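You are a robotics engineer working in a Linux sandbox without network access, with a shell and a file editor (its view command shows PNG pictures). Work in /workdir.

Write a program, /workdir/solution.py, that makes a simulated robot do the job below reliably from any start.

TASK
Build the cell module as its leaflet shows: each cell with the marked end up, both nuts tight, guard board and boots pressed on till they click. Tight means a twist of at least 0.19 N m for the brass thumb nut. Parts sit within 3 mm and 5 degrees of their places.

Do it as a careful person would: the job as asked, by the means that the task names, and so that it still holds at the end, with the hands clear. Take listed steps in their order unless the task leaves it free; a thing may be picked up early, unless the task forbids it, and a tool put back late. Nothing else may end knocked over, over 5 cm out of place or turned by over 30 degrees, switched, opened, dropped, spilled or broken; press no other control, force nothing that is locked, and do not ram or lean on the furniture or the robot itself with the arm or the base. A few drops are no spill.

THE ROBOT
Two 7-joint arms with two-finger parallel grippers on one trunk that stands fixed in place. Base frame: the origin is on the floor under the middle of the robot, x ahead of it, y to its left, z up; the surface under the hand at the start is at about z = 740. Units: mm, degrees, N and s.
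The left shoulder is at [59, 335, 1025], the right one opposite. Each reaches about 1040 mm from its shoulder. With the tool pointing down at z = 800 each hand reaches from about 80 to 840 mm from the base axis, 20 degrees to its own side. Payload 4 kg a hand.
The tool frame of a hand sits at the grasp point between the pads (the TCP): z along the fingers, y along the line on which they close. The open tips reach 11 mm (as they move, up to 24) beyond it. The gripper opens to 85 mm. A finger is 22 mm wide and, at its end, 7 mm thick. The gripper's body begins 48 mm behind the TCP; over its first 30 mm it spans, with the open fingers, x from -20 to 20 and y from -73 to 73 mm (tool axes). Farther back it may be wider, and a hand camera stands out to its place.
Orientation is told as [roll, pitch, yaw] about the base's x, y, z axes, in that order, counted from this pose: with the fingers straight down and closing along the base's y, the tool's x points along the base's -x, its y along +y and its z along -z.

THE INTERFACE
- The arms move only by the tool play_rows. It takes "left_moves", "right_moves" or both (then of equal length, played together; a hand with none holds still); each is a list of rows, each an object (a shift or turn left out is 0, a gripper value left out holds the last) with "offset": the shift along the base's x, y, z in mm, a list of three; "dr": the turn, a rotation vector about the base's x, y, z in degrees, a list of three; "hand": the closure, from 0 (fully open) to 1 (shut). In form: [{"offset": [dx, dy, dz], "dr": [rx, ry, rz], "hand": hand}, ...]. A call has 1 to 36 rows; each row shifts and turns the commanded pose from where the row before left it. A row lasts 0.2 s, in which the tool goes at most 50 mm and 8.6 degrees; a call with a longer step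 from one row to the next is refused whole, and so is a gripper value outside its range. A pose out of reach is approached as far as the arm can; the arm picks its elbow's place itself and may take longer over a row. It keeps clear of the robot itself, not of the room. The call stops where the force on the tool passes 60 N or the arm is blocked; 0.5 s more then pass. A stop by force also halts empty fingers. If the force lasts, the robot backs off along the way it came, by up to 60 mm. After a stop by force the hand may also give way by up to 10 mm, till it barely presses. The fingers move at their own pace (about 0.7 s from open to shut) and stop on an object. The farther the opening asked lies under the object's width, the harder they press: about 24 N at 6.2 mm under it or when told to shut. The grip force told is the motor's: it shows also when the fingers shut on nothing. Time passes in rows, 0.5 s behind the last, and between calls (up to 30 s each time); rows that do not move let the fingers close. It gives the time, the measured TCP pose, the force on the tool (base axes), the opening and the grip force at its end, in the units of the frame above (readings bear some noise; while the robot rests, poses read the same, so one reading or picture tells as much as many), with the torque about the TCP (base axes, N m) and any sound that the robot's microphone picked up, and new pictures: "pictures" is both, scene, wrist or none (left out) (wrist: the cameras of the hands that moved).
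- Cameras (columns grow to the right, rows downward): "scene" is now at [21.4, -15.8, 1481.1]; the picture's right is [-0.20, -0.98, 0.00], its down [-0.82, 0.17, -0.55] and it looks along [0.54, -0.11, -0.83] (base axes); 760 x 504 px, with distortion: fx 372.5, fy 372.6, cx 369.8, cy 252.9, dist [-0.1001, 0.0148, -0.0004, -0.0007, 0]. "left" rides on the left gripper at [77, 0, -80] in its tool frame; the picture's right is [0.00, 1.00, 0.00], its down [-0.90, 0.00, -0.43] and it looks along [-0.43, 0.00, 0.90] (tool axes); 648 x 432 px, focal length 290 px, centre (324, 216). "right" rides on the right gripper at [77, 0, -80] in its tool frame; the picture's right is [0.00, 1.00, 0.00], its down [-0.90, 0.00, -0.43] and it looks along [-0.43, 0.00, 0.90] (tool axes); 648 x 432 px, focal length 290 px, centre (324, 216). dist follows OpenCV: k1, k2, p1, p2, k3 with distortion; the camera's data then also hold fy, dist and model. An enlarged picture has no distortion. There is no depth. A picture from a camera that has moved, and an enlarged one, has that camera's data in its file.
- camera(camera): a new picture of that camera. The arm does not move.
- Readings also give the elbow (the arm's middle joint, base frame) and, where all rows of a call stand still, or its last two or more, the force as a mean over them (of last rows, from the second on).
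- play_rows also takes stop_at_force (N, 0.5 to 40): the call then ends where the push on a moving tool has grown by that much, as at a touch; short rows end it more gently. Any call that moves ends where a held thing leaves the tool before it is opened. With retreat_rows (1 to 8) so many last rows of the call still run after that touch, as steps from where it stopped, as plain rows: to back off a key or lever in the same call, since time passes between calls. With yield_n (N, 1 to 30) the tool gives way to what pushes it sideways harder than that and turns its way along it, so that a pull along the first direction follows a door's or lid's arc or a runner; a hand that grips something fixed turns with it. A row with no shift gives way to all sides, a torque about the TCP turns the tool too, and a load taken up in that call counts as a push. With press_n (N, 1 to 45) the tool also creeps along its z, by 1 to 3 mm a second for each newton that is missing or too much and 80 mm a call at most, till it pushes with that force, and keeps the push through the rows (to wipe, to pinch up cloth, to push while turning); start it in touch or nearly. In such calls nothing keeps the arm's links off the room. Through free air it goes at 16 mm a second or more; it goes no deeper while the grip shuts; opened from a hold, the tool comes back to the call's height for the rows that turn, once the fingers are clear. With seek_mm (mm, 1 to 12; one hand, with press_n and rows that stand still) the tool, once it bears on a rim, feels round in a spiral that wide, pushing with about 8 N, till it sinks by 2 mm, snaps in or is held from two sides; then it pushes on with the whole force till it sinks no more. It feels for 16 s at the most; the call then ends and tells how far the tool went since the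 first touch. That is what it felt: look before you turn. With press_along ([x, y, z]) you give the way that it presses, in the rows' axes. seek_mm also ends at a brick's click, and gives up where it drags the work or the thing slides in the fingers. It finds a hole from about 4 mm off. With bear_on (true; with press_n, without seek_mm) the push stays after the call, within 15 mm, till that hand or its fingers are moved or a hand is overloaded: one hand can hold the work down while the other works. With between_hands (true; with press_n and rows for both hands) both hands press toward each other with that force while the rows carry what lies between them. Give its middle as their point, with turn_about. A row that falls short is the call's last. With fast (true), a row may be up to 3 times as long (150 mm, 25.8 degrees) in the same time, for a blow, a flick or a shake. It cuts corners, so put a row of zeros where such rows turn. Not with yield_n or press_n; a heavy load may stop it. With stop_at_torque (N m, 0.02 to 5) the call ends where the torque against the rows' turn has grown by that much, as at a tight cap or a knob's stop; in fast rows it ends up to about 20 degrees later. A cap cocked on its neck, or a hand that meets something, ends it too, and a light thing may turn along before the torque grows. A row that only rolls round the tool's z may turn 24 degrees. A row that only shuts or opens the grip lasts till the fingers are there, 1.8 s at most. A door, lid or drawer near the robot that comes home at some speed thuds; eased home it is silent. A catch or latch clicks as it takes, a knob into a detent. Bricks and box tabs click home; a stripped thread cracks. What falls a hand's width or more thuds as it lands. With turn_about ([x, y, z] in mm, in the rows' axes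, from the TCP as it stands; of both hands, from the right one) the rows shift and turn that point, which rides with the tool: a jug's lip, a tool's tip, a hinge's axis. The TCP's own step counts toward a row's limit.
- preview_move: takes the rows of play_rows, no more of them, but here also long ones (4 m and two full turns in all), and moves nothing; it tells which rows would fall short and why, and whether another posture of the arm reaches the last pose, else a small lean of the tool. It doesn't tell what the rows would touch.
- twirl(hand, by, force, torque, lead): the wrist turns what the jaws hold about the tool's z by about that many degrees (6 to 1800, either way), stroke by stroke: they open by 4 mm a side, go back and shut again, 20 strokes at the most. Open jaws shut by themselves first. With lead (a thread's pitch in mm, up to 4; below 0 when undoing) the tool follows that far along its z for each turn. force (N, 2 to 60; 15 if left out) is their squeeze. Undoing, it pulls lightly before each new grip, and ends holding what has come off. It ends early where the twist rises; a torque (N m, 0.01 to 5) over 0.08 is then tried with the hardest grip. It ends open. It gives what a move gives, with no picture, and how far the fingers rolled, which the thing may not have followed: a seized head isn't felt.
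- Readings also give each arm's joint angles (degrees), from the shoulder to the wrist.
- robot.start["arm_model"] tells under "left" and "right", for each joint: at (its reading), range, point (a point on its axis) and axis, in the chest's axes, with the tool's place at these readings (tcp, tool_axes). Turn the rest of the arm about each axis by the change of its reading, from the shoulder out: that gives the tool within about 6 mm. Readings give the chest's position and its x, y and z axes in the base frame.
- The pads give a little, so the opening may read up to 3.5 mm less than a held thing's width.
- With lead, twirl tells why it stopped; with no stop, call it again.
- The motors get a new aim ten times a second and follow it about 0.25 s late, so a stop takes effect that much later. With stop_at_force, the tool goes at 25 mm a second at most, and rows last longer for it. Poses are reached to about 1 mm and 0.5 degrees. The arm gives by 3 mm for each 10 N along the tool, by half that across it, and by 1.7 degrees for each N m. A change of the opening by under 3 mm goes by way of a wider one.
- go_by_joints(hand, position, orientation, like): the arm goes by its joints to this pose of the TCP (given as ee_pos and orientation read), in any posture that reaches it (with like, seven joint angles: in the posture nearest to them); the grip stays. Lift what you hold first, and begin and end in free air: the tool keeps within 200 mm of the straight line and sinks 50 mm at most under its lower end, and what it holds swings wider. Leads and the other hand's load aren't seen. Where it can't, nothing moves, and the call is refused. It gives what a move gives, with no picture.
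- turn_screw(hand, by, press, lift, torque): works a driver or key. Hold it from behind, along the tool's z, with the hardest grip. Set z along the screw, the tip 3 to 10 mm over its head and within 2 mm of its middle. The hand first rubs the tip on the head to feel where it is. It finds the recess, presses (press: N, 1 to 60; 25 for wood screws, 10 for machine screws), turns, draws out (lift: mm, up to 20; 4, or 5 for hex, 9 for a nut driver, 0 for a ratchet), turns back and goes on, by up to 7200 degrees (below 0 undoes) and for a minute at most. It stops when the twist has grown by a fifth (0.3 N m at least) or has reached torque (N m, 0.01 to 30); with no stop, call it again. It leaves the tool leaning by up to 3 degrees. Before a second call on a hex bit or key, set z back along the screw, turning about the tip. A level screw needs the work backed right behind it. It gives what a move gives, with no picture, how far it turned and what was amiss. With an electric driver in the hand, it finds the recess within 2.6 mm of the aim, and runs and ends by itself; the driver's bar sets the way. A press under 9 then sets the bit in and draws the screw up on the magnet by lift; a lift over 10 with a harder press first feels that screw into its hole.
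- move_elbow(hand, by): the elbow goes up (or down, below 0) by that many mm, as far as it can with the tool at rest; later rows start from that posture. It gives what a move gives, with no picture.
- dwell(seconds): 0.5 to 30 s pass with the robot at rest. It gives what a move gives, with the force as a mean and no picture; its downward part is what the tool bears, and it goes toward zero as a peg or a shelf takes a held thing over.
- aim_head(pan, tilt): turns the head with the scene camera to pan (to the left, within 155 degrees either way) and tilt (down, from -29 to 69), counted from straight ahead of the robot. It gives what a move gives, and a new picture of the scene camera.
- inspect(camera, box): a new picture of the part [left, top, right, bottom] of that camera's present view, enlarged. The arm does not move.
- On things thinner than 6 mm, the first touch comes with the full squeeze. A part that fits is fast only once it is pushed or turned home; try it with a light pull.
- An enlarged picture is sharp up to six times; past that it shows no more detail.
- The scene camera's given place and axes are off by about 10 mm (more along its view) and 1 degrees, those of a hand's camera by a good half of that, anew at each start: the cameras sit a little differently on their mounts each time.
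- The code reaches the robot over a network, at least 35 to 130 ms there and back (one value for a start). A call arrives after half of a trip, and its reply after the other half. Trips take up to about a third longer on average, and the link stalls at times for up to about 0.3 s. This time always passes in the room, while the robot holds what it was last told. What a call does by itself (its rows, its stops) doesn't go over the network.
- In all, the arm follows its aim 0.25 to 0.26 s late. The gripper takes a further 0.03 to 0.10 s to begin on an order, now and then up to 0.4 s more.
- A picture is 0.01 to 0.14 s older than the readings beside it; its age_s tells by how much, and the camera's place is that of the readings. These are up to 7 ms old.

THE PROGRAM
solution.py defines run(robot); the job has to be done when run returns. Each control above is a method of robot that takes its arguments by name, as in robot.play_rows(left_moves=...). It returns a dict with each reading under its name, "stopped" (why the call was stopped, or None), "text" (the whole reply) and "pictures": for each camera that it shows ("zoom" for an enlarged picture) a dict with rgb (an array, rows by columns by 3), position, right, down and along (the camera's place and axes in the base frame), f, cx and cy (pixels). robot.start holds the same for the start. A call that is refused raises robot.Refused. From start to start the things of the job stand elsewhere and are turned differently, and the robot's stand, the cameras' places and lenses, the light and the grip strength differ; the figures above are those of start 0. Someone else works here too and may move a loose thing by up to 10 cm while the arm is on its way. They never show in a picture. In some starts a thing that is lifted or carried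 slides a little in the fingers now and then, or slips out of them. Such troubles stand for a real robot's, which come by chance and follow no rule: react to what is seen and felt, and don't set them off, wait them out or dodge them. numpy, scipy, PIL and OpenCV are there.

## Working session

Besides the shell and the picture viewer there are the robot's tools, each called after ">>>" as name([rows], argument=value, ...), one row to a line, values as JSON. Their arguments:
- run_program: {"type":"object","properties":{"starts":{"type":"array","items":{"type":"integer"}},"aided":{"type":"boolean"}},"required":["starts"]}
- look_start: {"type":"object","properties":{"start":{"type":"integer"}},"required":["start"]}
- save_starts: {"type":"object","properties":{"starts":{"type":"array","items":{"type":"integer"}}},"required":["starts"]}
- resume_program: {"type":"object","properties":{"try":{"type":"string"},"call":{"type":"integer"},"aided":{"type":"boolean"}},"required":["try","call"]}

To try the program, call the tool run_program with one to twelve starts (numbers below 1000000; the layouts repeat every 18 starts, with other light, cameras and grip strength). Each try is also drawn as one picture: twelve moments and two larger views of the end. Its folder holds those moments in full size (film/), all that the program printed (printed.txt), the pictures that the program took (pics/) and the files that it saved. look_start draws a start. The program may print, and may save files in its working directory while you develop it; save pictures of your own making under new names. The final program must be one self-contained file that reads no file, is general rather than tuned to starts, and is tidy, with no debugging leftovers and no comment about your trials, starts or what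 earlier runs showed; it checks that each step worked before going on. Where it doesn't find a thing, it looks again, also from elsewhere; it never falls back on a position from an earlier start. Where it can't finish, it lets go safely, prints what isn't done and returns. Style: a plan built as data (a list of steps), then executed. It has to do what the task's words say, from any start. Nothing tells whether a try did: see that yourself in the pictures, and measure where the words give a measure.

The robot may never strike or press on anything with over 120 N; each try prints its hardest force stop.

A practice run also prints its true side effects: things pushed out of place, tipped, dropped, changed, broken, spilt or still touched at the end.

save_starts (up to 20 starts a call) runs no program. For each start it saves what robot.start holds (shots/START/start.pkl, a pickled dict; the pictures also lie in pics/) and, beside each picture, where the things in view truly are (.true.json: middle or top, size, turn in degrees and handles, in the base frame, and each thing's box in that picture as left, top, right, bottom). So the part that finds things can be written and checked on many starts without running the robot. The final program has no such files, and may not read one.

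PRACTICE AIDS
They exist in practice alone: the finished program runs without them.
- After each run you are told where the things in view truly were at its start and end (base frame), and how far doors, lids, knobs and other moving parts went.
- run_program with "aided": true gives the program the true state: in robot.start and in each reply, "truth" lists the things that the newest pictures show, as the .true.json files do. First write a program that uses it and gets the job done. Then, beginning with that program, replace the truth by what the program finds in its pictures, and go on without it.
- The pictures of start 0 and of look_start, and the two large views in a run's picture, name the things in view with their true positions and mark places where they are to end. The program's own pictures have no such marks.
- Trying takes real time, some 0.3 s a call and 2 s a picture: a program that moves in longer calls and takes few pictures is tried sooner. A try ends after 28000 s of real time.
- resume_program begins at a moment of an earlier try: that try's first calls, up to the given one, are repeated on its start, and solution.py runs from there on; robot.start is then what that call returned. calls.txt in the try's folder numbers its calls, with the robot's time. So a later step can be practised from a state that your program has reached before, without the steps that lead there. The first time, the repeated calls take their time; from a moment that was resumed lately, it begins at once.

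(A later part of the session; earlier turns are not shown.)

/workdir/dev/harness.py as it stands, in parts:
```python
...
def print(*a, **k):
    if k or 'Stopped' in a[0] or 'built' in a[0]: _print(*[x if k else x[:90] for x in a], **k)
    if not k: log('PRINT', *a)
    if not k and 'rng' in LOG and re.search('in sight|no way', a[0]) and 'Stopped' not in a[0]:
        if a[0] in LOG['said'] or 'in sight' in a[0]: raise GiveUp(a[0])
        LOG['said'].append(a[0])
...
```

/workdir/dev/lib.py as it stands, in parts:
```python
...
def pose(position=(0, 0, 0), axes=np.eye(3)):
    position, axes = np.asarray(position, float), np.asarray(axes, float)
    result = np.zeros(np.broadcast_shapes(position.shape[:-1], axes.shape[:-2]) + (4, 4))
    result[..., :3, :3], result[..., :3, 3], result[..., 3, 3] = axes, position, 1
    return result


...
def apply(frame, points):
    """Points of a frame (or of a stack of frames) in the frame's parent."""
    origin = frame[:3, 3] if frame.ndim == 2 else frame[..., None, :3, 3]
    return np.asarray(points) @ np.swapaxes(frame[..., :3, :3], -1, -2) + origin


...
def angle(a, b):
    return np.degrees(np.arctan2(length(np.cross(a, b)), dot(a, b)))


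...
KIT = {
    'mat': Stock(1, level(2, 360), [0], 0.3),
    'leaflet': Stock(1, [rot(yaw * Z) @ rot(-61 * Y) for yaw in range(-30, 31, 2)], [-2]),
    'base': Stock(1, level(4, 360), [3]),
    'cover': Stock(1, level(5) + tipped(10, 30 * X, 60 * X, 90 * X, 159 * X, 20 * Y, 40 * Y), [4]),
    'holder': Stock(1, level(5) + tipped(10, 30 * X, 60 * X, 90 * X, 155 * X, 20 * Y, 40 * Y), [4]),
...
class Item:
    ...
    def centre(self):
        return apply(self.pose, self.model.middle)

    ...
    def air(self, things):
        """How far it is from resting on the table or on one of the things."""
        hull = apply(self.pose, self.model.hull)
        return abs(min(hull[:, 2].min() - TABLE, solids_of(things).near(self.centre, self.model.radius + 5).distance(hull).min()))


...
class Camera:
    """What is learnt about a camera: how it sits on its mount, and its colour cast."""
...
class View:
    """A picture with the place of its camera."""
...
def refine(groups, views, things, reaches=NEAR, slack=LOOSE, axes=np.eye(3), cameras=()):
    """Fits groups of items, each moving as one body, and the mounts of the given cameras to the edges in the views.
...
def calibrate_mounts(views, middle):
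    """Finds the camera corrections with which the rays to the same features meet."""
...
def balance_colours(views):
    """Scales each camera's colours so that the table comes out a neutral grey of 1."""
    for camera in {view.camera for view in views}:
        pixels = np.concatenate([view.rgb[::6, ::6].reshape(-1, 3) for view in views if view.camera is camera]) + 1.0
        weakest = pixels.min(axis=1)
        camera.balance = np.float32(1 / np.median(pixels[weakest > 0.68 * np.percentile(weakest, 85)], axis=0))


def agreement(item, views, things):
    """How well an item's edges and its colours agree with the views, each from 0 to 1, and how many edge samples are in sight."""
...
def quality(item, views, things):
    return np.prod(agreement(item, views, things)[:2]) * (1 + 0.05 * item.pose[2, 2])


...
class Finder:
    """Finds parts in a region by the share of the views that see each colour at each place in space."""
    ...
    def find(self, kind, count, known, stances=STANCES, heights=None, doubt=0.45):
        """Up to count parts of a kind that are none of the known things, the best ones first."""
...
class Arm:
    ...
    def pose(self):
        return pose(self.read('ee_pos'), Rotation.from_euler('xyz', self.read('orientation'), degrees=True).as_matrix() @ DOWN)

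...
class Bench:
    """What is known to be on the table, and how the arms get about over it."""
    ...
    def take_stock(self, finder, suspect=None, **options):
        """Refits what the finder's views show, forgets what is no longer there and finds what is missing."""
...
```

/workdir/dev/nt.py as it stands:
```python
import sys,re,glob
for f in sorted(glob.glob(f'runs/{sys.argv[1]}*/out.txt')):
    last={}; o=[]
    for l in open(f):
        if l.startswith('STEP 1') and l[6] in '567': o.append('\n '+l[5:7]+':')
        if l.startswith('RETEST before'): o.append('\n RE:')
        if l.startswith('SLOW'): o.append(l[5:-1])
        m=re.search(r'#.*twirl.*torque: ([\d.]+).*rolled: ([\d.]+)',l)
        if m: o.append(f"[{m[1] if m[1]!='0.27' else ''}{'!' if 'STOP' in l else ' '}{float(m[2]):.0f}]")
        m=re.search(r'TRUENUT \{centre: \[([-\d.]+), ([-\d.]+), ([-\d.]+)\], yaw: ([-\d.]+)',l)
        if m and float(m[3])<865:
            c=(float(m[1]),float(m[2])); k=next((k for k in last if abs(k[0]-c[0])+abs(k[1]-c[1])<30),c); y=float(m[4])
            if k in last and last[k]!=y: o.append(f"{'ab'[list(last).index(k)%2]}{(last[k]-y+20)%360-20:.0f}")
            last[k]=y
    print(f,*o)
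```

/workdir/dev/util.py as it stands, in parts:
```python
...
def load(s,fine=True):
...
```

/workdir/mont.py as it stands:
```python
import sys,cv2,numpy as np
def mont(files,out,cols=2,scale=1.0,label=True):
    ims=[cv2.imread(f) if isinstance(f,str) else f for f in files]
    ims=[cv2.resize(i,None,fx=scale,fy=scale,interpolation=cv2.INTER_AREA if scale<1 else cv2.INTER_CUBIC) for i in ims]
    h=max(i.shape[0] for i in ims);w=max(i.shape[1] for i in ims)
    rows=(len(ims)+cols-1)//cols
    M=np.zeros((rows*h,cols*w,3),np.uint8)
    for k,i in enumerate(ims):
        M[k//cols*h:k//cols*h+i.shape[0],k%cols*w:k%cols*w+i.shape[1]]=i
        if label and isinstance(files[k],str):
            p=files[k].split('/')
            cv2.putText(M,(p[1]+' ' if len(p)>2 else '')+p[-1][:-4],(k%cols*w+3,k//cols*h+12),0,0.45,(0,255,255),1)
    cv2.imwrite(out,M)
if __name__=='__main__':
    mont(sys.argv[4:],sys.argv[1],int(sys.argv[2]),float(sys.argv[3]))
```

View /tmp/m.jpg

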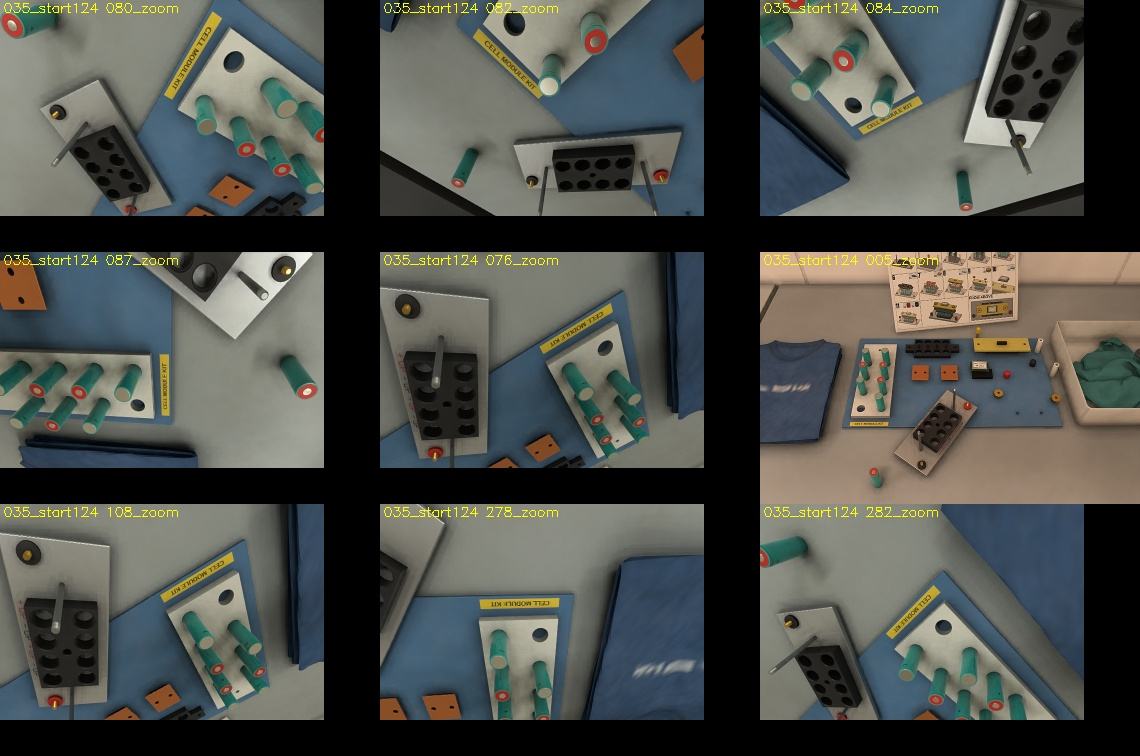

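```bash
cd /workdir; cat dev/util.py; cat dev/det.py | head -60; cat dev/rc.py; cat runs/035_start124/pics/013_zoom.json; sed -n 1,400p src/d_robot.py
```

```text
import os
os.environ['OMP_NUM_THREADS']=os.environ['OPENBLAS_NUM_THREADS']='1'
import pickle,glob,sys,time,json
sys.path[:0]=['/workdir','/workdir/dev']
from lib import *
import lib
from mont import mont
cv2.setNumThreads(1)
np.set_printoptions(suppress=True,linewidth=200,precision=2)
def draw(view,items,others=None,k=2,crop=None,gamma=.75):
    """overlay of model edges; crop=(point, mm, px)"""
    im=(255*(view.rgb[:,:,::-1]/255.)**gamma).astype(np.uint8)
    if crop is None: A=np.array([[k,0,(k-1)/2],[0,k,(k-1)/2]],float); sz=tuple(int(v*k) for v in view.size)
    else:
        u,z=view.project(np.array(crop[0],float)); k=crop[2]/(crop[1]*view.f/z); A=np.array([[k,0,crop[2]/2-k*u[0]],[0,k,crop[2]/2-k*u[1]]]); sz=(crop[2],crop[2])
    im=cv2.warpAffine(im,A,sz,flags=cv2.INTER_CUBIC)
    for it in items:
        l,f=it.model.outline(apply(inverse(it.pose),view.eye)); P=apply(it.pose,l)[f]
        P=P[~Solids.union([it.solids,view.blockers,solids_of(others or [],it)]).hides(P+unit(view.eye-P)*np.minimum(it.model.limbs[f],3)[:,None],view.eye)]
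        for u in view.project(P)[0]@A[:,:2].T+A[:,2]:
            if abs(u).max()<5000: cv2.circle(im,(int(u[0]*16),int(u[1]*16)),12,(255,0,255),-1,cv2.LINE_AA,4)
    return im
KIND={'module base':'base','temperature sensor':'sensor','teal cell':'cell','spacer sleeve':'sleeve','upper cell holder':'holder','copper bus plate':'plate','clamp cover':'cover'}
def survey_log(s): return pickle.load(open(glob.glob(f'/workdir/runs/00[56]_start{s}/log.pkl')[0],'rb'))
def truth(s):
    T={}
    for c in ('scene','left','right'):
        for t in json.load(open(f'/workdir/shots/{s}/pics/000_{c}.true.json'))['things']: T[(t['name'],tuple(t['centre']))]=t
    return list(T.values())
def mkview(cam,l):
    v=View.__new__(View); v.camera=cam; v.rgb=l['rgb']; v.given=l['given']; v.f=l['f']; v.centre=l['centre']; v.size=np.array(v.rgb.shape[1::-1]); v.blockers=Solids(*l['blockers']) if 'blockers' in l else Solids([],[],[]); return v
NEW=[18,21,22,24,25,29,30,31,32,35]
def load(s,fine=True):
    cams={n:Camera() for n in ('left','right','scene')}; cams['first']=cams['scene']
    if s>=18:
        L=pickle.load(open(f'/workdir/runs/012_start{s}/log.pkl','rb'))
        V=[mkview(cams[l['name']],l) for l in L['views']][1:]
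    else:
        V=[View(cams[l['h']],l['pic'],None if l['h']=='scene' else pose(*l['pose'])@CAMERA_MOUNT) for l in survey_log(s) if 'dist' not in l['pic']]
    T=truth(s%18); mid=np.mean([t['centre'] for t in T if 'plate' in t['name']],axis=0)+[-11,-46,0]
    f=f'/workdir/dev/cache/cal{s}.pkl'
    if not os.path.exists(f):
        calibrate_mounts(V,mid); pickle.dump({n:c.correction for n,c in cams.items()},open(f,'wb'))
    if fine and os.path.exists(f[:-4]+'b.pkl'): f=f[:-4]+'b.pkl'
    for n,c in pickle.load(open(f,'rb')).items(): cams[n].correction=c
    del cams['first']
    if hasattr(lib,'balance_colours'): lib.balance_colours(V)
    return V,cams,mid,T
def loadfit(f):
    L=pickle.load(open(f,'rb')); V=[]
    for l in L['views']:
        c=Camera(); c.balance=l['balance']; V.append(mkview(c,l))
    T=[Item(*t) for t in L['things']]
    return V,T,[T[i] for i in L['group']],L['before']
from util import *
from multiprocessing import Pool
def job(s):
    V,cams,mid,T=load(s,False); out=[]; t0=time.time()
    F=Finder(V,mid+[-35,0,0],np.array([355,420])); known=[]
    for k in ('mat','base','cover','holder','cell','plate','nut'): known+=F.find(k,KIT[k].count,known,['upright'])
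    for _ in range(2): refine([[i] for i in known],V,known,cameras=list(cams.values()))
    known=[]
    pickle.dump({n:c.correction for n,c in cams.items()},open(f'/workdir/dev/cache/cal{s}b.pkl','wb'))
    F=Finder(V,mid+[-35,0,0],np.array([355,420])); t1=time.time()
    for kind in KIT:
        n=KIT[kind].count-sum(i.kind==kind for i in known)
        if n: known+=F.find(kind,n,known)
        if kind=='mat':
            if not known: return f'{s} NO MAT'
            m=known[-1].pose; m=pose((*m[:2,3],TABLE),swing(m[:3,2],Z)@m[:3,:3])
            S=[Item(k,m@p) for k,p in SURROUNDINGS.items()]; refine([[i] for i in S],V,S,FAR,SLIDING); known+=S
    t2=time.time()
    for kind in KIT:
        K=[i for i in known if i.kind==kind]
        tt=[t_ for t_ in T if KIND.get(t_['name'])==kind]
        err=max([min([length(it.centre-t_['centre']) for it in K]+[99]) for t_ in tt]+[0])
        out.append(f"{kind[:3]}{min([quality(i,V,known) for i in K]+[1])*100:.0f}"+(f" ERR{err:.0f}" if err>2.5 else '')+(' MISSING' if len(K)<KIT[kind].count else ''))
    pickle.dump([(i.kind,i.pose) for i in known],open(f'/workdir/dev/cache/items{s}.pkl','wb'))
    return f'{s} {t1-t0:.0f}+{t2-t1:.0f}s '+' '.join(out)
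if __name__=='__main__':
    for r in Pool(2,maxtasksperchild=1).imap(job,[int(a) for a in sys.argv[1:]]): print(r,flush=True)
from util import *
from multiprocessing import Pool
def job(f):
    out=[]
    V,T,G,b=loadfit(f)
    if not T or b['suspect'] is None or not b['options']: return out
    it=T[b['suspect']]
    if it.model.radius>16 or it in G: return out
    half=np.array(b['size'])*1.25; F=Finder(V,b['corner']+half,half)
    refine([[it]],V,T,FAR); O=without(T,it)
    there=is_there(it,V,T); t0=time.time()
    if not there:
        r=F.find(it.kind,1,O,**b['options'])
        if not r: return [f'{f[8:]} {it.kind} none']
        it=r[0]
    p=it.pose; c=it.centre; q=quality(it,V,O); t1=time.time()
    F.reconsider(it,O)
    return [f'{f[8:]} {it.kind} {len(V)} {"there" if there else "found"} {c.round(0)} tilt {angle(p[:3,2],Z):.0f}->{angle(it.pose[:3,2],Z):.0f} by {angle(p[:3,2],it.pose[:3,2]):.0f} {length(c-it.centre):.1f} q {q:.2f}->{quality(it,V,O):.2f} {t1-t0:.0f}s {time.time()-t1:.0f}s']
if __name__=='__main__':
    print({k:round(m.radius,1) for k,m in MODELS.items()})
    fs=sorted(glob.glob('../runs/02[3567]_*/stock*.pkl'))
    for r in Pool(2,maxtasksperchild=10).imap(job,fs):
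        for l in r: print(l,flush=True)
{"position": [534.8, 232.2, 1075.0], "right": [0.9616, 0.0383, 0.2714], "down": [-0.1095, -0.8542, 0.5084], "along": [0.2513, -0.5186, -0.8173], "f": 463.9, "cx": 323.2, "cy": 345.6, "age_s": 0.114}# ---------------------------------------------------------------- the robot

DOWN = np.diag([-1.0, 1, -1])
FOCAL, HALF_PICTURE, WIDE_BOX = 290, np.array([324, 216]), (122, 0, 527, 270)
WIDE_SIGHT = CAMERA_MOUNT @ pose(axes=rot(15.6 * X))
PICK_PLAY, RELEASE_PLAY = 10, 5
REST_JOINTS = [-30, 20, -10, 80, 0, 80, 110]
WRIST = Model(None, 7, [rod(82, -145, -97), rod(102, -360, -137), box(29, 40, -126, -80, None, -41.5),
                        box(41, 36, -121, -79, None, 82.5), box(38, 36, -131, -97, None, 54), box(49, 98, -175, -137, None, 56.5)])


def tip_reach(opening):
    """How far the finger tips reach beyond the TCP."""
    return np.sqrt(57.15 ** 2 - (opening / 2 - 4.8) ** 2) - 33


@lru_cache
def gripper(opening):
    """The palm and the fingers with their links, in the tool's frame."""
    pad, tip = opening / 2, tip_reach(opening)
    elbow = min(57 + 0.6 * pad, 71)
    blocks = [(22, pad, pad + 7.5, tip - 38, tip), (15, pad + 7.5, pad + 14, tip - 38, tip - 6.5),
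              (28, pad, pad + 21.5, tip - 55, tip - 38), (28, pad + 21.5, (pad + 31 + elbow) / 2, tip - 70, tip - 43),
              (39, (pad + 6) / 2, pad + 15, tip - 70, tip - 40), (39, 0, elbow, -100, min(tip - 70, -50))]
    return Model(None, 4, [box(across, outer - inner, back, front, None, 0, side * (inner + outer) / 2)
                           for across, inner, outer, back, front in blocks for side in (-1, 1)])


def line(start, offset, stride):
    """Poses from a start to an offset from it, at most a stride apart."""
    return shifted(start, np.linspace(0, 1, int(length(offset) / stride) + 2)[:, None] * offset)


class Trouble(Exception):
    """A step did not go as planned."""


class Rig:
    """The robot's controls and its newest readings."""

    def __init__(self, robot):
        self.robot, self.readings, self.sounds = robot, dict(robot.start), []
        self.head, self.camera = np.add(self.readings['chest position'], (20, 0, 455)), Camera()
        self.arms = [Arm(self, 'left', 1), Arm(self, 'right', -1)]
        self.cameras = [self.camera, *(arm.camera for arm in self.arms)]

    def call(self, control, **arguments):
        try:
            reply = getattr(self.robot, control)(**arguments)
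        except self.robot.Refused as refusal:
            raise Trouble(f'{control} was refused: {refusal}') from None
        self.readings.update(reply)
        self.sounds += re.findall('snap|click|pop', str(reply.get('heard')))
        return reply

    @property
    def latched(self):
        """Whether a catch was heard to take, and not to let go again."""
        return bool(self.sounds) and self.sounds[-1] != 'pop'

    def zoom(self, camera, box):
        return self.call('inspect', camera=camera, box=[int(side) for side in box])['pictures']['zoom']

    def overview(self, pan, tilt, boxes):
        self.call('aim_head', pan=float(pan), tilt=float(tilt))
        return [View(self.camera, self.zoom('scene', box)) for box in boxes]


class Arm:
    """One arm with its gripper and camera."""

    def __init__(self, rig, name, side):
        self.rig, self.name, self.side = rig, name, side
        self.camera = Camera()
        self.load = self.width = self.in_hand = self.origin = None
        model = rig.readings['arm_model'][name]
        joints = np.array([*model['point'][1::2], model['tcp']])
        self.shoulder = joints[0] + rig.readings['chest position']
        self.upper, self.fore, self.hand = length(np.diff(joints, axis=0))
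        self.rest = pose(self.shoulder + (390, side * 170, 40), rot(side * 90 * Z) @ DOWN)

    def read(self, reading):
        return np.array(self.rig.readings[f'{self.name}_{reading}'], float)

    @property
    def pose(self):
        return pose(self.read('ee_pos'), Rotation.from_euler('xyz', self.read('orientation'), degrees=True).as_matrix() @ DOWN)

    @property
    def opening(self):
        return float(self.read('opening'))

    @property
    def roll(self):
        """The last joint's angle; the two arms count it in mirrored ways."""
        return -self.side * self.read('joint angles')[6]

    @property
    def is_wound_up(self):
        """Whether the shoulder or the wrist has flipped over, from where a joint would soon run into its end."""
        joints = self.read('joint angles')
        return min(joints[1], joints[5]) < -8 or abs(joints[2]) > 100

    def posture(self, tool):
        """With the elbow up: the stretch of the arm, the bend and the roll of the wrist, and the slope of the upper arm."""
        along = tool[..., :3, 2]
        span = tool[..., :3, 3] - self.hand * along - self.shoulder
        stretch, ahead = length(span), unit(span)
        foot = np.clip((self.upper ** 2 + stretch ** 2 - self.fore ** 2) / (2 * stretch), 0, self.upper)[..., None]
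        elbow = ahead * foot + np.cross(ahead, unit(np.cross(Z, ahead))) * np.sqrt(self.upper ** 2 - foot ** 2)
        forearm = span - elbow
        roll = np.degrees(np.arctan2(dot(forearm, tool[..., :3, 1]), dot(forearm, tool[..., :3, 0])))
        return stretch, angle(forearm, along), roll, 90 - angle(ahead, Z) + angle(ahead, elbow)

    def strain(self, tool):
        """0 for an easy posture, 1 and more for one that is too near a joint's limit."""
        stretch, bend, roll, slope = self.posture(tool)
        return np.maximum.reduce([0 * bend, (stretch - 670) / 52, (350 - stretch) / 70, (bend - 98) / 14,
                                  (45 - bend) / 22, (np.abs(roll) - 120) / 35, (slope - 70) / 14])

    def within_reach(self, tools):
        """The poses, drawn toward the shoulder where the arm would be stretched out."""
        inward = unit((self.shoulder - tools[:, :3, 3]) * (1, 1, 0))
        return shifted(tools, inward * np.maximum(self.posture(tools)[0] - 724, 0)[:, None])

    @property
    def outline(self):
        """Points all over the hand and what it holds, in the tool's frame."""
        load = [apply(self.in_hand, self.load.model.hull)] if self.load else []
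        return np.vstack([gripper(round(self.opening)).hull, WRIST.hull, *load])

    def course(self, goal, stride=45):
        """The tool's poses from here to the goal, a row apart, rolling the way that the wrist allows."""
        start = self.pose
        lean = swing(start[:3, 2], goal[:3, 2])
        twist = rotvec((lean @ start[:3, :3]).T @ goal[:3, :3])[2]
        if gap(start, goal)[1] > 15:
            twist += 360 * np.round((self.roll - self.posture(goal)[2] - twist) / 360)
        count = int(max(gap(start, goal)[0] / stride, (length(rotvec(lean)) + abs(twist)) / 8.3)) + 1
        part = np.linspace(0, 1, count + 1)[:, None]
        return pose(start[:3, 3] + part * (goal - start)[:3, 3], rot(part * rotvec(lean)) @ start[:3, :3] @ rot(part * twist * Z))

    def play(self, poses, opening=None, **options):
        """Plays the steps between the poses and returns the reply."""
        grip = {} if opening is None else {'hand': float(np.clip(1 - opening / 85, 0, 1))}
        rows = [{'offset': (b - a)[:3, 3].tolist(), 'dr': rotvec(b[:3, :3] @ a[:3, :3].T).tolist(), **grip}
                for a, b in zip(poses, poses[1:])]
        for first in range(0, len(rows), 36):
            reply = self.rig.call('play_rows', **{f'{self.name}_moves': rows[first:first + 36]}, **options)
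            self.follow_load()
            if reply['stopped']:
                break
        return reply

    def follow_load(self):
        if self.load:
            self.load.pose = self.pose @ self.in_hand
            if self.opening < self.width - 6:
                lost, self.load = self.load, None
                self.set_fingers(self.width)
                raise Trouble(f'the {lost.kind} slipped out of the fingers')

    def follow(self, poses, opening=None):
        """Goes through free air along the poses and comes to rest at the last one."""
        for tolerance in (20, 10, 5):
            stopped = self.play([*poses, poses[-1], poses[-1]], opening)['stopped']
            distance, turn = gap(self.pose, poses[-1])
            if stopped or distance > tolerance or turn > tolerance:
                raise Trouble(f"the {self.name} arm fell short by {distance:.0f} mm ({stopped or 'out of reach'})")
            if distance < 4 and turn < 2:
                return
            poses = self.course(poses[-1])

    def move(self, goal, stride=45):
        self.follow(self.course(goal, stride))

    def unwind(self):
        """Goes high up and, if the robot finds a way, by the joints to the resting pose."""
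        self.play(line(self.pose, max((self.rest - self.pose)[2, 3], 0) * Z, 35))
        orientation = Rotation.from_matrix(self.rest[:3, :3] @ DOWN).as_euler('xyz', degrees=True)
        with suppress(Trouble):
            self.rig.call('go_by_joints', hand=self.name, position=self.rest[:3, 3].tolist(),
                          orientation=orientation.tolist(), like=REST_JOINTS)
        self.follow_load()

    def approach(self, goal, tolerance):
        """Goes slowly to a pose among other things, and gives up where it touches them twice."""
        touches = 0
        for _ in range(4):
            if gap(goal, self.pose)[0] > tolerance and touches < 2:
                touches += bool(self.play(self.course(goal, 5), stop_at_force=6)['stopped'])
        if gap(goal, self.pose)[0] > tolerance + 2:
            raise Trouble(f'the {self.name} hand has met something')

    def press(self, direction, force, seconds, **options):
        """Creeps along a direction till it pushes with a force, having given way to any push from the side."""
        push = self.read('mean force')
        eased = shifted(self.pose, 0.2 * (push - direction * (push @ direction)) * (length(np.cross(push, direction)) > 1.5))
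        rows = int(np.clip(seconds / 0.2, 4, 36))
        return self.play([self.pose] + [eased] * rows, press_n=force, press_along=direction.tolist(), **options)

    def set_fingers(self, opening):
        self.play([self.pose] * 4, opening)

    def take(self, item, width):
        """Shuts the fingers on an item."""
        self.set_fingers(width - 9)
        if not -4.5 < self.opening - width < 3:
            self.set_fingers(width + PICK_PLAY)
            raise Trouble(f'the fingers did not get hold of the {item.kind}')
        self.load, self.width, self.origin, self.in_hand = item, width, item.pose, inverse(self.pose) @ item.pose

    def lift(self, offset):
        """Draws the held part away bit by bit, and leaves it where it was if more than its own weight comes along."""
        start, way, kind = self.pose, unit(offset), self.load.kind
        for goal in line(start, offset, 13)[1:]:
            self.move(goal, 7)
            if self.read('mean force') @ way < -6:
                self.move(shifted(start, 2 * way), 4)
                self.let_go(way)
                raise Trouble(f'the {kind} is held fast')

    def holding_at(self, place):
        """The tool's pose with which the held part is at a place."""
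        return place @ inverse(self.in_hand)

    def let_go(self, way):
        """Stops pushing, opens the fingers a little and draws back."""
        self.load = None
        self.play([self.pose, shifted(self.pose, 0.2 * self.read('mean force'))])
        self.set_fingers(self.width + RELEASE_PLAY)
        self.move(shifted(self.pose, 60 * way), 15)

    def view(self, item=None):
        """An enlarged picture that frames an item, or else all that lies ahead of the fingers."""
        mount, box = self.pose @ CAMERA_MOUNT, WIDE_BOX
        if item:
            local = apply(inverse(mount) @ item.pose, item.model.hull)
            pixels = np.clip(FOCAL * local[:, :2] / np.maximum(local[:, 2:], 1), -HALF_PICTURE, HALF_PICTURE)
            half = HALF_PICTURE * np.clip((np.ptp(pixels, axis=0) / HALF_PICTURE).max() / 2 + 0.15, 0.3, 1)
            middle = np.clip((pixels.min(axis=0) + pixels.max(axis=0)) / 2 + HALF_PICTURE, half, 2 * HALF_PICTURE - half)
            box = *(middle - half), *(middle + half)
        return View(self.camera, self.rig.zoom(self.name, box), mount, gripper(round(self.opening)).solids.moved(self.pose))

    def viewpoints(self, target, heading, slant, distance):
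        """Tool poses from which the camera looks at a target; first those that are easy and nearest to the wanted direction."""
        tilts = [(a, b, 0) for a, b in itertools.product(range(-48, 49, 8), repeat=2) if np.hypot(a, b) < 50]
        axes = (rot(tilts)[:, None] @ DOWN @ rot(np.arange(0, 360, 15)[:, None] * Z)).reshape(-1, 3, 3)
        tools = pose(target - distance * axes[:, :, 2], axes) @ inverse(WIDE_SIGHT)
        strain, lean = self.strain(tools), angle(tools[:, :3, 2], -Z)
        miss = angle(axes[:, :, 2], rot(heading * Z) @ rot(-slant * Y) @ -Z)
        order = np.argsort(3 * miss + 20 * strain + lean + np.abs(self.posture(tools)[2] - self.roll) / 20)
        return tools[order[(strain[order] < 0.8) & (lean[order] < 45)]]
```

```bash
cd /workdir/dev; cat > ph.py <<'EOF'
from util import *
def loadpics(run, lo, hi, cams):
    V=[]
    for f in sorted(glob.glob(f'/workdir/runs/{run}/pics/*_zoom.png')):
        n=int(os.path.basename(f)[:3])
        if lo<=n<=hi:
            p=json.load(open(f[:-3]+'json')); p['rgb']=cv2.imread(f)[:,:,::-1].copy()
            V.append((n,p))
    return V
if __name__=='__main__':
    cams={n:Camera() for n in ('left','right','scene')}
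    P=loadpics('035_start124',7,51,cams)
    V=[View(cams['scene' if n<11 else 'left' if n<30 else 'right'],p) for n,p in P]
    mid=np.array([624,-38,740.])
    balance_colours(V); calibrate_mounts(V,mid)
    F=Finder(V,mid+[-35,0,0],np.array([355,420])); known=[]
    for k in ('mat','base','cover','holder','cell','plate','nut'): known+=F.find(k,KIT[k].count,known,['upright'])
    for _ in range(2): refine([[i] for i in known],V,known,cameras=list(cams.values()))
    F.layers.clear()
    _s=Finder.settle
    def settle(self,item,known):
        c=item.centre; t=angle(item.pose[:3,2],Z)
        m,it=_s(self,item,known)
        if it.kind=='sensor': print(c.round(0),round(t),'->',it.centre.round(1),round(angle(it.pose[:3,2],Z)),round(m,2),np.array(agreement(it,V,known)),'air',round(it.air(known),1), 'low', apply(it.pose,it.model.core)[:,2].min().round(1))
        return m,it
    Finder.settle=settle
    class R: pass
    b=Bench(R()); b.middle=mid; b.take_stock(F)
    for t in b.things: print(t.kind,t.centre.round(1),round(angle(t.pose[:3,2],Z)),round(quality(t,V,b.things),2))
    pickle.dump(([(t.kind,t.pose) for t in b.things],{n:(c.correction,c.balance) for n,c in cams.items()}),open('/tmp/ph.pkl','wb'))
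EOF
ulimit -v 2500000; timeout 550 python ph.py
```

```text
Traceback (most recent call last):
  File "/workdir/dev/ph.py", line 1, in <module>
    from util import *
  File "/workdir/dev/util.py", line 5, in <module>
    from lib import *
  File "/workdir/dev/lib.py", line 16, in <module>
    from scipy.optimize import least_squares
  File "scipy/linalg/_cythonized_array_utils.pyx", line 11, in init scipy.linalg._cythonized_array_utils
  File "/workdir/dev/nt.py", line 2, in <module>
    for f in sorted(glob.glob(f'runs/{sys.argv[1]}*/out.txt')):
                                      ~~~~~~~~^^^
IndexError: list index out of range
```

```bash
cd /workdir/dev; mv nt.py nut_t.py; rm -rf __pycache__/nt.*; ulimit -v 2500000; timeout 550 python ph.py
```

```text
[ 786. -130.  766.] 0 -> [ 784.8 -130.7  768.9] 1 0.32 [  0.66   0.46 557.  ] air 1.5 low 750.3
[469. 207. 766.] 180 -> [468.  207.5 735. ] 7 0.0 [  0.31   0.83 320.  ] air 28.3 low 716.4
[469. 140. 766.] 180 -> [466.5 137.7 733.6] 11 0.0 [  0.27   0.83 396.  ] air 29.7 low 715.2
[469. 170. 766.] 180 -> [472.5 174.7 735.1] 6 0.0 [  0.27   0.76 339.  ] air 28.1 low 716.5
[ 764. -280.  766.] 180 -> [ 760.1 -280.9  756.9] 173 0.0 [  0.28   0.43 127.  ] air 6.7 low 736.8
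[ 764. -236.  766.] 180 -> [ 759.6 -228.7  758.3] 168 0.0 [  0.17   0.38 155.  ] air 5.4 low 738.4
[466. 124. 749.] 90 -> [465.8 122.3 744.1] 87 0.24 [  0.27   0.89 523.  ] air 2.9 low 741.5
[472. 127. 749.] 90 -> [462.4 149.9 744.4] 86 0.16 [  0.19   0.82 597.  ] air 2.9 low 741.9
[462. 127. 749.] 90 -> [480.9 155.9 748.8] 92 0.18 [  0.25   0.72 497.  ] air 5.7 low 745.1
[462. 130. 749.] 90 -> [485.3 146.2 741.8] 74 0.0 [  0.25   0.6  317.  ] air 8.0 low 736.1
[466. 192. 749.] 90 -> [468.  190.4 745.5] 92 0.11 [  0.46   0.24 581.  ] air 3.0 low 741.8
[462. 190. 749.] 90 -> [465.7 189.2 745.3] 89 0.16 [  0.36   0.46 565.  ] air 3.0 low 742.5
[472. 190. 749.] 90 -> [456.9 167.3 750.9] 106 0.16 [  0.21   0.77 755.  ] air 2.4 low 743.0
[462. 197. 749.] 90 -> [485.6 209.7 741.7] 66 0.0 [  0.33   0.62 306.  ] air 10.7 low 733.8
[466. 154. 749.] 90 -> [467.7 150.2 745.5] 92 0.12 [  0.45   0.27 635.  ] air 2.9 low 741.9
[462. 152. 749.] 90 -> [468.9 122.4 744.3] 88 0.31 [  0.34   0.93 514.  ] air 2.9 low 741.7
[472. 150. 749.] 90 -> [471.7 149.3 745.9] 90 0.15 [  0.25   0.6  644.  ] air 3.0 low 743.0
[462. 150. 749.] 90 -> [465.2 154.2 747.2] 93 0.12 [  0.22   0.56 687.  ] air 2.8 low 743.4
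[466. 224. 749.] 90 -> [469.8 197.6 745.8] 91 0.12 [  0.49   0.24 597.  ] air 3.0 low 742.6
[472. 227. 749.] 90 -> [465.7 199.9 749.2] 101 0.16 [  0.38   0.42 670.  ] air 2.9 low 742.8
[462. 224. 749.] 90 -> [465.2 224.6 747. ] 84 0.12 [  0.18   0.64 571.  ] air 2.9 low 744.7
[462. 220. 749.] 90 -> [490.9 216.  751.7] 91 0.09 [  0.24   0.38 282.  ] air 6.0 low 748.5
[ 716. -288.  749.] 90 -> [ 744.6 -276.3  759.1] 116 0.0 [ 0.28  0.48 41.  ] air 6.7 low 748.3
[ 722. -293.  749.] 90 -> [ 725.  -287.6  757.8] 58 0.0 [  0.2    0.97 203.  ] air 2.9 low 747.5
[ 722. -290.  749.] 90 -> [ 726.  -288.9  749.2] 82 0.0 [  0.18   0.41 167.  ] air 5.0 low 746.1
[ 714. -288.  749.] 90 -> [ 714.4 -286.8  753.9] 75 0.05 [  0.15   0.34 277.  ] air 4.9 low 748.5
[ 759. -113.  749.] 90 -> [ 758.6 -121.6  758.6] 57 0.0 [  0.18   0.98 234.  ] air 2.8 low 748.2
[ 764. -113.  749.] 90 -> [ 763.2 -122.1  760.6] 72 0.0 [  0.11   0.98 189.  ] air 2.8 low 754.4
[ 764. -113.  749.] 90 -> [ 763.7 -121.4  759.8] 69 0.0 [  0.11   0.98 196.  ] air 2.9 low 752.5
[ 754. -113.  749.] 90 -> [ 770.2 -141.8  760.7] 99 0.06 [  0.13   0.43 273.  ] air 1.7 low 754.8
[ 784. -130.  766.] 15 -> [ 784.8 -130.7  768.9] 1 0.32 [  0.66   0.47 554.  ] air 1.5 low 750.3
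[ 786. -133.  766.] 15 -> [ 784.9 -130.7  768.9] 1 0.31 [  0.66   0.44 558.  ] air 1.5 low 750.3
[ 786. -126.  765.] 30 -> [ 788.2 -127.2  767.5] 37 0.13 [  0.19   0.66 576.  ] air 2.7 low 752.4
[ 789. -133.  765.] 30 -> [ 796.2 -132.8  758.2] 31 0.3 [  0.37   0.78 485.  ] air 3.3 low 742.0
[ 709. -280.  758.] 60 -> [ 706.9 -281.2  761.3] 60 0.0 [  0.24   0.96 423.  ] air 2.9 low 751.6
[ 709. -276.  765.] 30 -> [ 729.1 -281.8  779.9] 135 0.0 [  0.2    0.59 413.  ] air 2.7 low 764.6
[ 709. -276.  758.] 60 -> [ 709.5 -275.6  759.5] 51 0.0 [  0.11   0.98 369.  ] air 2.8 low 747.4
[ 709. -280.  760.] 120 -> [ 707.6 -279.8  772.3] 100 0.0 [  0.16   0.82 450.  ] air 2.9 low 766.2
[ 719. -113.  758.] 60 -> [ 720.9 -115.8  757.9] 55 0.0 [  0.2    0.93 375.  ] air 2.9 low 746.8
[ 714. -113.  758.] 60 -> [ 718.  -114.   756.6] 58 0.0 [  0.09   0.89 340.  ] air 3.0 low 746.3
[ 724. -113.  766.] 150 -> [ 736.6 -129.   744.3] 35 0.0 [ 0.47  0.11 23.  ] air 16.6 low 728.7
[ 724. -113.  758.] 60 -> [ 729.  -118.9  758.2] 56 0.0 [  0.16   0.98 250.  ] air 2.9 low 747.4
[ 764. -196.  758.] 60 -> [ 758.7 -215.9  770.6] 91 0.0 [  0.33   0.24 330.  ] air 2.8 low 767.3
[ 874. -158.  765.] 30 -> [ 873.  -156.3  766.7] 33 0.0 [  0.24   0.95 342.  ] air 4.9 low 750.9
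[ 756. -113.  762.] 45 -> [ 762.6 -116.7  762.7] 47 0.0 [  0.18   0.98 418.  ] air 2.6 low 749.7
[ 762. -113.  764.] 135 -> [ 758.1 -122.8  763.9] 137 0.0 [  0.12   0.57 184.  ] air 2.8 low 748.0
[ 752. -113.  758.] 60 -> [ 748.4 -118.5  759.2] 53 0.0 [  0.12   0.98 260.  ] air 2.7 low 747.7
[ 754. -113.  760.] 120 -> [ 758.7 -146.9  768.2] 84 0.0 [  0.35   0.35 226.  ] air 3.4 low 765.9
mat [624.4 -40.3 750. ] 0 0.59
bin [ 624.5 -602.2  782.5] 0 0.36
shirts [577.1 430.1 757. ] 0 0.3
leaflet [ 894.  -186.5  782.8] 60 0.62
base [446.6  -1.2 799.7] 2 0.61
cover [ 736.3 -200.6  763.7] 0 0.71
holder [736.1  13.7 760.3] 0 0.85
cell [312.  137.2 774.7] 0 0.68
cell [666.9 203.  780.4] 179 0.58
cell [614.4 202.8 780.3] 1 0.6
cell [668.5 148.2 780.1] 178 0.6
cell [561.5 202.8 780.3] 180 0.58
cell [562.  147.8 780.2] 1 0.6
cell [615.3 148.  780.2] 1 0.6
cell [508.9 147.9 780.2] 180 0.6
plate [634.3 -36.2 756.8] 0 0.78
plate [633.9  48.4 756.9] 1 0.79
board [ 656.6 -125.8  756.5] 1 0.66
sensor [ 784.8 -130.7  768.9] 1 0.32
nut [ 541.8 -327.7  752.8] 1 0.58
nut [ 559.  -171.   752.2] 2 0.54
red boot [ 627.9 -204.8  756.2] 3 0.75
black boot [ 672.6 -289.5  756.9] 3 0.74
sleeve [ 729.5 -315.3  771.3] 180 0.78
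sleeve [ 636.8 -343.5  765. ] 0 0.82
```

```bash
cd /workdir; cat src/a_geom.py
```

```text
"""Builds the cell module of the leaflet with two arms.

The hand cameras survey the table and are calibrated on what they see. Every part is a model
of boxes and cylinders that is found by its colours and fitted to the edges in the pictures.
PLAN lists the leaflet's steps; each one is picked, measured in the hand, fitted by feel and checked.
Units: mm, degrees, N, s. A pose is a 4 x 4 matrix in the robot's base frame.
"""
import itertools
import re
from collections import namedtuple
from contextlib import suppress
from functools import cached_property, lru_cache

import cv2
import numpy as np
from scipy.optimize import least_squares
from scipy.spatial.transform import Rotation

# ---------------------------------------------------------------- geometry

X, Y, Z = np.eye(3)
TABLE = 740


def rot(vector):
    """Rotation matrices from rotation vectors in degrees."""
    return Rotation.from_rotvec(np.asarray(vector, float), degrees=True).as_matrix()


def rotvec(matrix):
    return Rotation.from_matrix(matrix).as_rotvec(degrees=True)


def pose(position=(0, 0, 0), axes=np.eye(3)):
    position, axes = np.asarray(position, float), np.asarray(axes, float)
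    result = np.zeros(np.broadcast_shapes(position.shape[:-1], axes.shape[:-2]) + (4, 4))
    result[..., :3, :3], result[..., :3, 3], result[..., 3, 3] = axes, position, 1
    return result


def inverse(frame):
    axes = np.swapaxes(frame[..., :3, :3], -1, -2)
    return pose(-(axes @ frame[..., :3, 3:])[..., 0], axes)


def shifted(frame, offset):
    return pose(frame[..., :3, 3] + offset, frame[..., :3, :3])


def apply(frame, points):
    """Points of a frame (or of a stack of frames) in the frame's parent."""
    origin = frame[:3, 3] if frame.ndim == 2 else frame[..., None, :3, 3]
    return np.asarray(points) @ np.swapaxes(frame[..., :3, :3], -1, -2) + origin


def dot(a, b):
    return np.einsum('...i,...i->...', a, b)


def length(vector):
    return np.sqrt(dot(vector, vector))


def unit(vector):
    return vector / (length(vector)[..., None] + 1e-9)


def angle(a, b):
    return np.degrees(np.arctan2(length(np.cross(a, b)), dot(a, b)))


def swing(a, b):
    """The smallest rotation that turns direction a into direction b."""
    return rot(unit(np.cross(a, b) + 1e-7 * X) * angle(a, b)[..., None])


def gap(a, b):
    """Distance and angle between two poses."""
    return length(a[:3, 3] - b[:3, 3]), length(rotvec(a[:3, :3] @ b[:3, :3].T))


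class Solids:
    """A set of boxes and cylinders, for clearances and lines of sight."""

    def __init__(self, frames, halves, rounds):
        self.frames = np.reshape(frames, (-1, 4, 4))
        self.halves = np.reshape(halves, (-1, 3))
        self.rounds = np.asarray(rounds, bool)

    @staticmethod
    def union(sets):
        sets = list(sets) + [Solids([], [], [])]
        return Solids(*(np.concatenate([getattr(s, name) for s in sets]) for name in ('frames', 'halves', 'rounds')))

    def moved(self, frame):
        return Solids(frame @ self.frames, self.halves, self.rounds)

    def near(self, points, radius):
        keep = self.distances(np.reshape(points, (-1, 3))).min(axis=1) < radius
        return Solids(self.frames[keep], self.halves[keep], self.rounds[keep])

    def distances(self, points):
        """Signed distance from each solid (rows) to each point (columns)."""
        local = np.abs(apply(inverse(self.frames), points))
        local[self.rounds, :, 0] = length(local[self.rounds, :, :2])
        local[self.rounds, :, 1] = 0
        local -= self.halves[:, None]
        deepest = np.maximum(np.maximum(local[..., 0], local[..., 1]), local[..., 2])
        return length(np.maximum(local, 0)) + np.minimum(deepest, 0)

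    def distance(self, points):
        return self.distances(np.reshape(points, (-1, 3))).min(axis=0, initial=999).reshape(np.shape(points)[:-1])

    def entries(self, starts, ends):
        """How far along each line, from 0 to 1, it first enters a solid; 1 if it enters none."""
        back = inverse(self.frames)
        start = apply(back, starts)
        ray = apply(back, np.atleast_2d(ends)) - start + 1e-9
        half = np.maximum(self.halves - 0.25, 0.01)[:, None]
        a, b = (-half - start) / ray, (half - start) / ray
        enter, leave = np.minimum(a, b).max(axis=2), np.maximum(a, b).min(axis=2)
        square = dot(ray[..., :2], ray[..., :2])
        middle = -dot(start[..., :2], ray[..., :2]) / square
        chord = np.sqrt(np.maximum(middle ** 2 - (dot(start[..., :2], start[..., :2]) - half[..., 0] ** 2) / square, 0))
        chord[~self.rounds] = np.inf
        enter, leave = np.maximum(enter, middle - chord).clip(0), np.minimum(leave, middle + chord)
        return np.where(enter < leave, enter, 1).min(axis=0, initial=1)

    def hides(self, points, eye):
        return self.entries(points, eye) < 1


class Relief:
    """How high the solids rise over each square millimetre of the table."""

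    CORNER, SIZE = np.array([100, -800]), np.array([1100, 1500])

    def __init__(self, solids):
        self.heights = np.full(self.SIZE, TABLE, np.float32)
        for frame, half, is_round in zip(solids.frames, solids.halves + 0.5, solids.rounds):
            middle, extent = frame[:2, 3] - self.CORNER, np.abs(frame[:2, :3]) @ half + 1
            patch = tuple(map(slice, *np.clip([middle - extent, middle + extent], 0, self.SIZE).astype(int)))
            feet = np.insert(np.mgrid[patch].reshape(2, -1).T + self.CORNER, 2, TABLE, axis=1)
            rise = 500 * (1 - Solids(frame, half, [is_round]).entries(feet + 500 * Z, feet))
            self.heights[patch] = np.maximum(self.heights[patch], TABLE + rise.reshape(self.heights[patch].shape))
        self.widened = {0: self.heights}

    def under(self, points, margin=0):
        """The greatest height within a margin round each point."""
        if margin not in self.widened:
            self.widened[margin] = cv2.dilate(self.heights, cv2.getStructuringElement(cv2.MORPH_ELLIPSE, (2 * margin + 1,) * 2))
        cells = np.clip(points[..., :2] - self.CORNER + 0.5, 0, self.SIZE - 1).astype(int)
        return self.widened[margin][cells[..., 0], cells[..., 1]]

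    def headroom(self, points, margin=0):
        return (points[:, 2] - self.under(points, margin)).min()


Shape = namedtuple('Shape', 'centre half colour round dome slopes', defaults=[False, 0, None])


def box(size_x, size_y, bottom, top, colour=None, x=0, y=0):
    """A box; with no height, a rectangle that is drawn on a face."""
    return Shape(np.array([x, y, (bottom + top) / 2]), np.array([size_x, size_y, top - bottom]) / 2, colour)


def rod(diameter, bottom, top, colour=None, x=0, y=0, dome=0, slopes=(0, 90)):
    """An upright cylinder; with no height, a hole or disc that is drawn on a face.

    Its top rim is rounded by dome and joins two faces with the given slopes.
    """
    return box(diameter, diameter, bottom, top, colour, x, y)._replace(round=True, dome=dome, slopes=slopes)


def spread(half, step):
    count = max(1, int(round(2 * half / step)))
    return ((np.arange(count) + 0.5) / count * 2 - 1) * half


def ring(radius, step):
    turns = spread(np.pi, min(step / radius, np.pi / 4))
    return np.stack([np.cos(turns), np.sin(turns), 0 * turns], axis=1)


def faces(shape):
    """Which ways along z a shape's flat faces look; a mark at the very bottom looks down."""
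    return (1, -1) if shape.half[2] else (1,) if shape.centre[2] else (-1,)


def shape_edges(shape, step):
    """Rows of (point, tangent, normals of the two faces, radius if the edge is a rounded one)."""
    centre, half, ends = shape.centre, shape.half, faces(shape)
    if shape.round:
        for end, out in itertools.product(ends, ring(half[0], step)):
            dome, normals = shape.dome * (end > 0), (Z * end, out if half[2] else Z * end)
            if dome:
                normals = [Z * np.cos(slope) + out * np.sin(slope) for slope in np.radians(shape.slopes)]
            yield centre + out * (half[0] - dome) + Z * end * (half[2] - dome), np.cross(Z, out), *normals, dome
        for side, z in itertools.product(ends if half[2] else (), spread(half[2] - shape.dome / 2, step)):
            yield centre + Z * (z - shape.dome / 2), Z * side, Z, -Z, half[0]
        return
    for along, first, second in ((X, Z, Y), (Y, Z, X), (Z, X, Y))[:3 if half[2] else 2]:
        for a, b, t in itertools.product(ends, (1, -1), spread(half @ along, step)):
            yield centre + along * t + (first * a + second * b) * half, along, first * a, second * b if half[2] else Z, 0


def shape_skin(shape, step):
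    """Rows of (point, normal) all over a shape."""
    centre, half = shape.centre, shape.half
    for normal, first, second in ((Z, X, Y), (X, Y, Z), (Y, Z, X))[:1 if shape.round or not half[2] else 3]:
        for side, a, b in itertools.product(faces(shape), spread(half @ first, step), spread(half @ second, step)):
            if not shape.round or np.hypot(a, b) < half[0] - 0.5:
                yield centre + normal * side * half + first * a + second * b, normal * side
    if shape.round and half[2]:
        for out, z in itertools.product(ring(half[0], step), spread(half[2], step)):
            yield centre + out * half[0] + Z * z, out


class Model:
    """A part's shapes, with samples of its visible edges and of its coloured skin. z is up when it is built in."""

    def __init__(self, key, step, shapes):
        self.key, self.shapes = COLOURS.index(key), shapes
        solid = [s for s in shapes if s.half[2]]
        self.solids = Solids([pose(s.centre) for s in solid], [s.half for s in solid], [s.round for s in solid])
        self.round = all(s.round for s in shapes)
        self.middle = Z * max(s.centre[2] + s.half[2] for s in solid) / 2
        self.flip = pose(2 * max(solid, key=lambda s: s.half.prod()).centre, rot(180 * X))
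        self._sample_edges(step)
        self._sample_skin(1.2 * step)
        self.radius = length(self.hull - self.middle).max()

    def _sample_edges(self, step):
        rows = [row for shape in self.shapes for row in shape_edges(shape, step)]
        point, tangent, first, second, limb = map(np.array, zip(*rows))
        beside, over, across = (self.solids.distance(point + 0.2 * (a * first + b * second)) < 0
                                for a, b in ((1, -1), (-1, 1), (1, 1)))
        seam = (limb == 0) & (dot(first, second) == 0) & ((beside ^ over) & ~across | beside & over)
        self.points, self.tangents, self.firsts, self.seconds, self.limbs = (
            column[~seam] for column in (point, tangent, first, second, limb))
        self.hull = self.points + self.limbs[:, None] * unit(self.firsts + self.seconds)

    def _sample_skin(self, step):
        rows = []
        for index, shape in enumerate(self.shapes):
            later = [s for s in self.shapes[index + 1:] if not s.half[2]]
            marks = Solids([pose(s.centre) for s in later], [s.half for s in later], [s.round for s in later])
            point, normal = map(np.array, zip(*shape_skin(shape, step)))
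            bare = (self.solids.distance(point + 0.2 * normal) > 0) & (marks.distance(point) > 0.3)
            rows += [(p, n, COLOURS.index(shape.colour)) for p, n in zip(point[bare], normal[bare])]
        self.skin, self.normals, self.colours = map(np.array, zip(*rows))
        inner = self.skin - 3 * self.normals
        self.core = np.vstack([self.middle, inner[self.solids.distance(inner) < -2.9]])

    def outline(self, eye):
        """The edge samples as seen from an eye in the model's frame, and which ones face it."""
        sight = eye - self.points
        side = unit(np.cross(self.tangents, sight))
        limb = self.limbs * np.where(dot(side, self.firsts + self.seconds) < 0, -1, 1)
        first, second = dot(sight, self.firsts) > 0, dot(sight, self.seconds) > 0
        return self.points + limb[:, None] * side, np.where(limb == 0, first | second, first ^ second)

    def turn_between(self, a, b):
        """The angle between two poses; of a round part, between the lines of its axis."""
        return 90 - abs(90 - angle(a[:3, 2], b[:3, 2])) if self.round else gap(a, b)[1]
```

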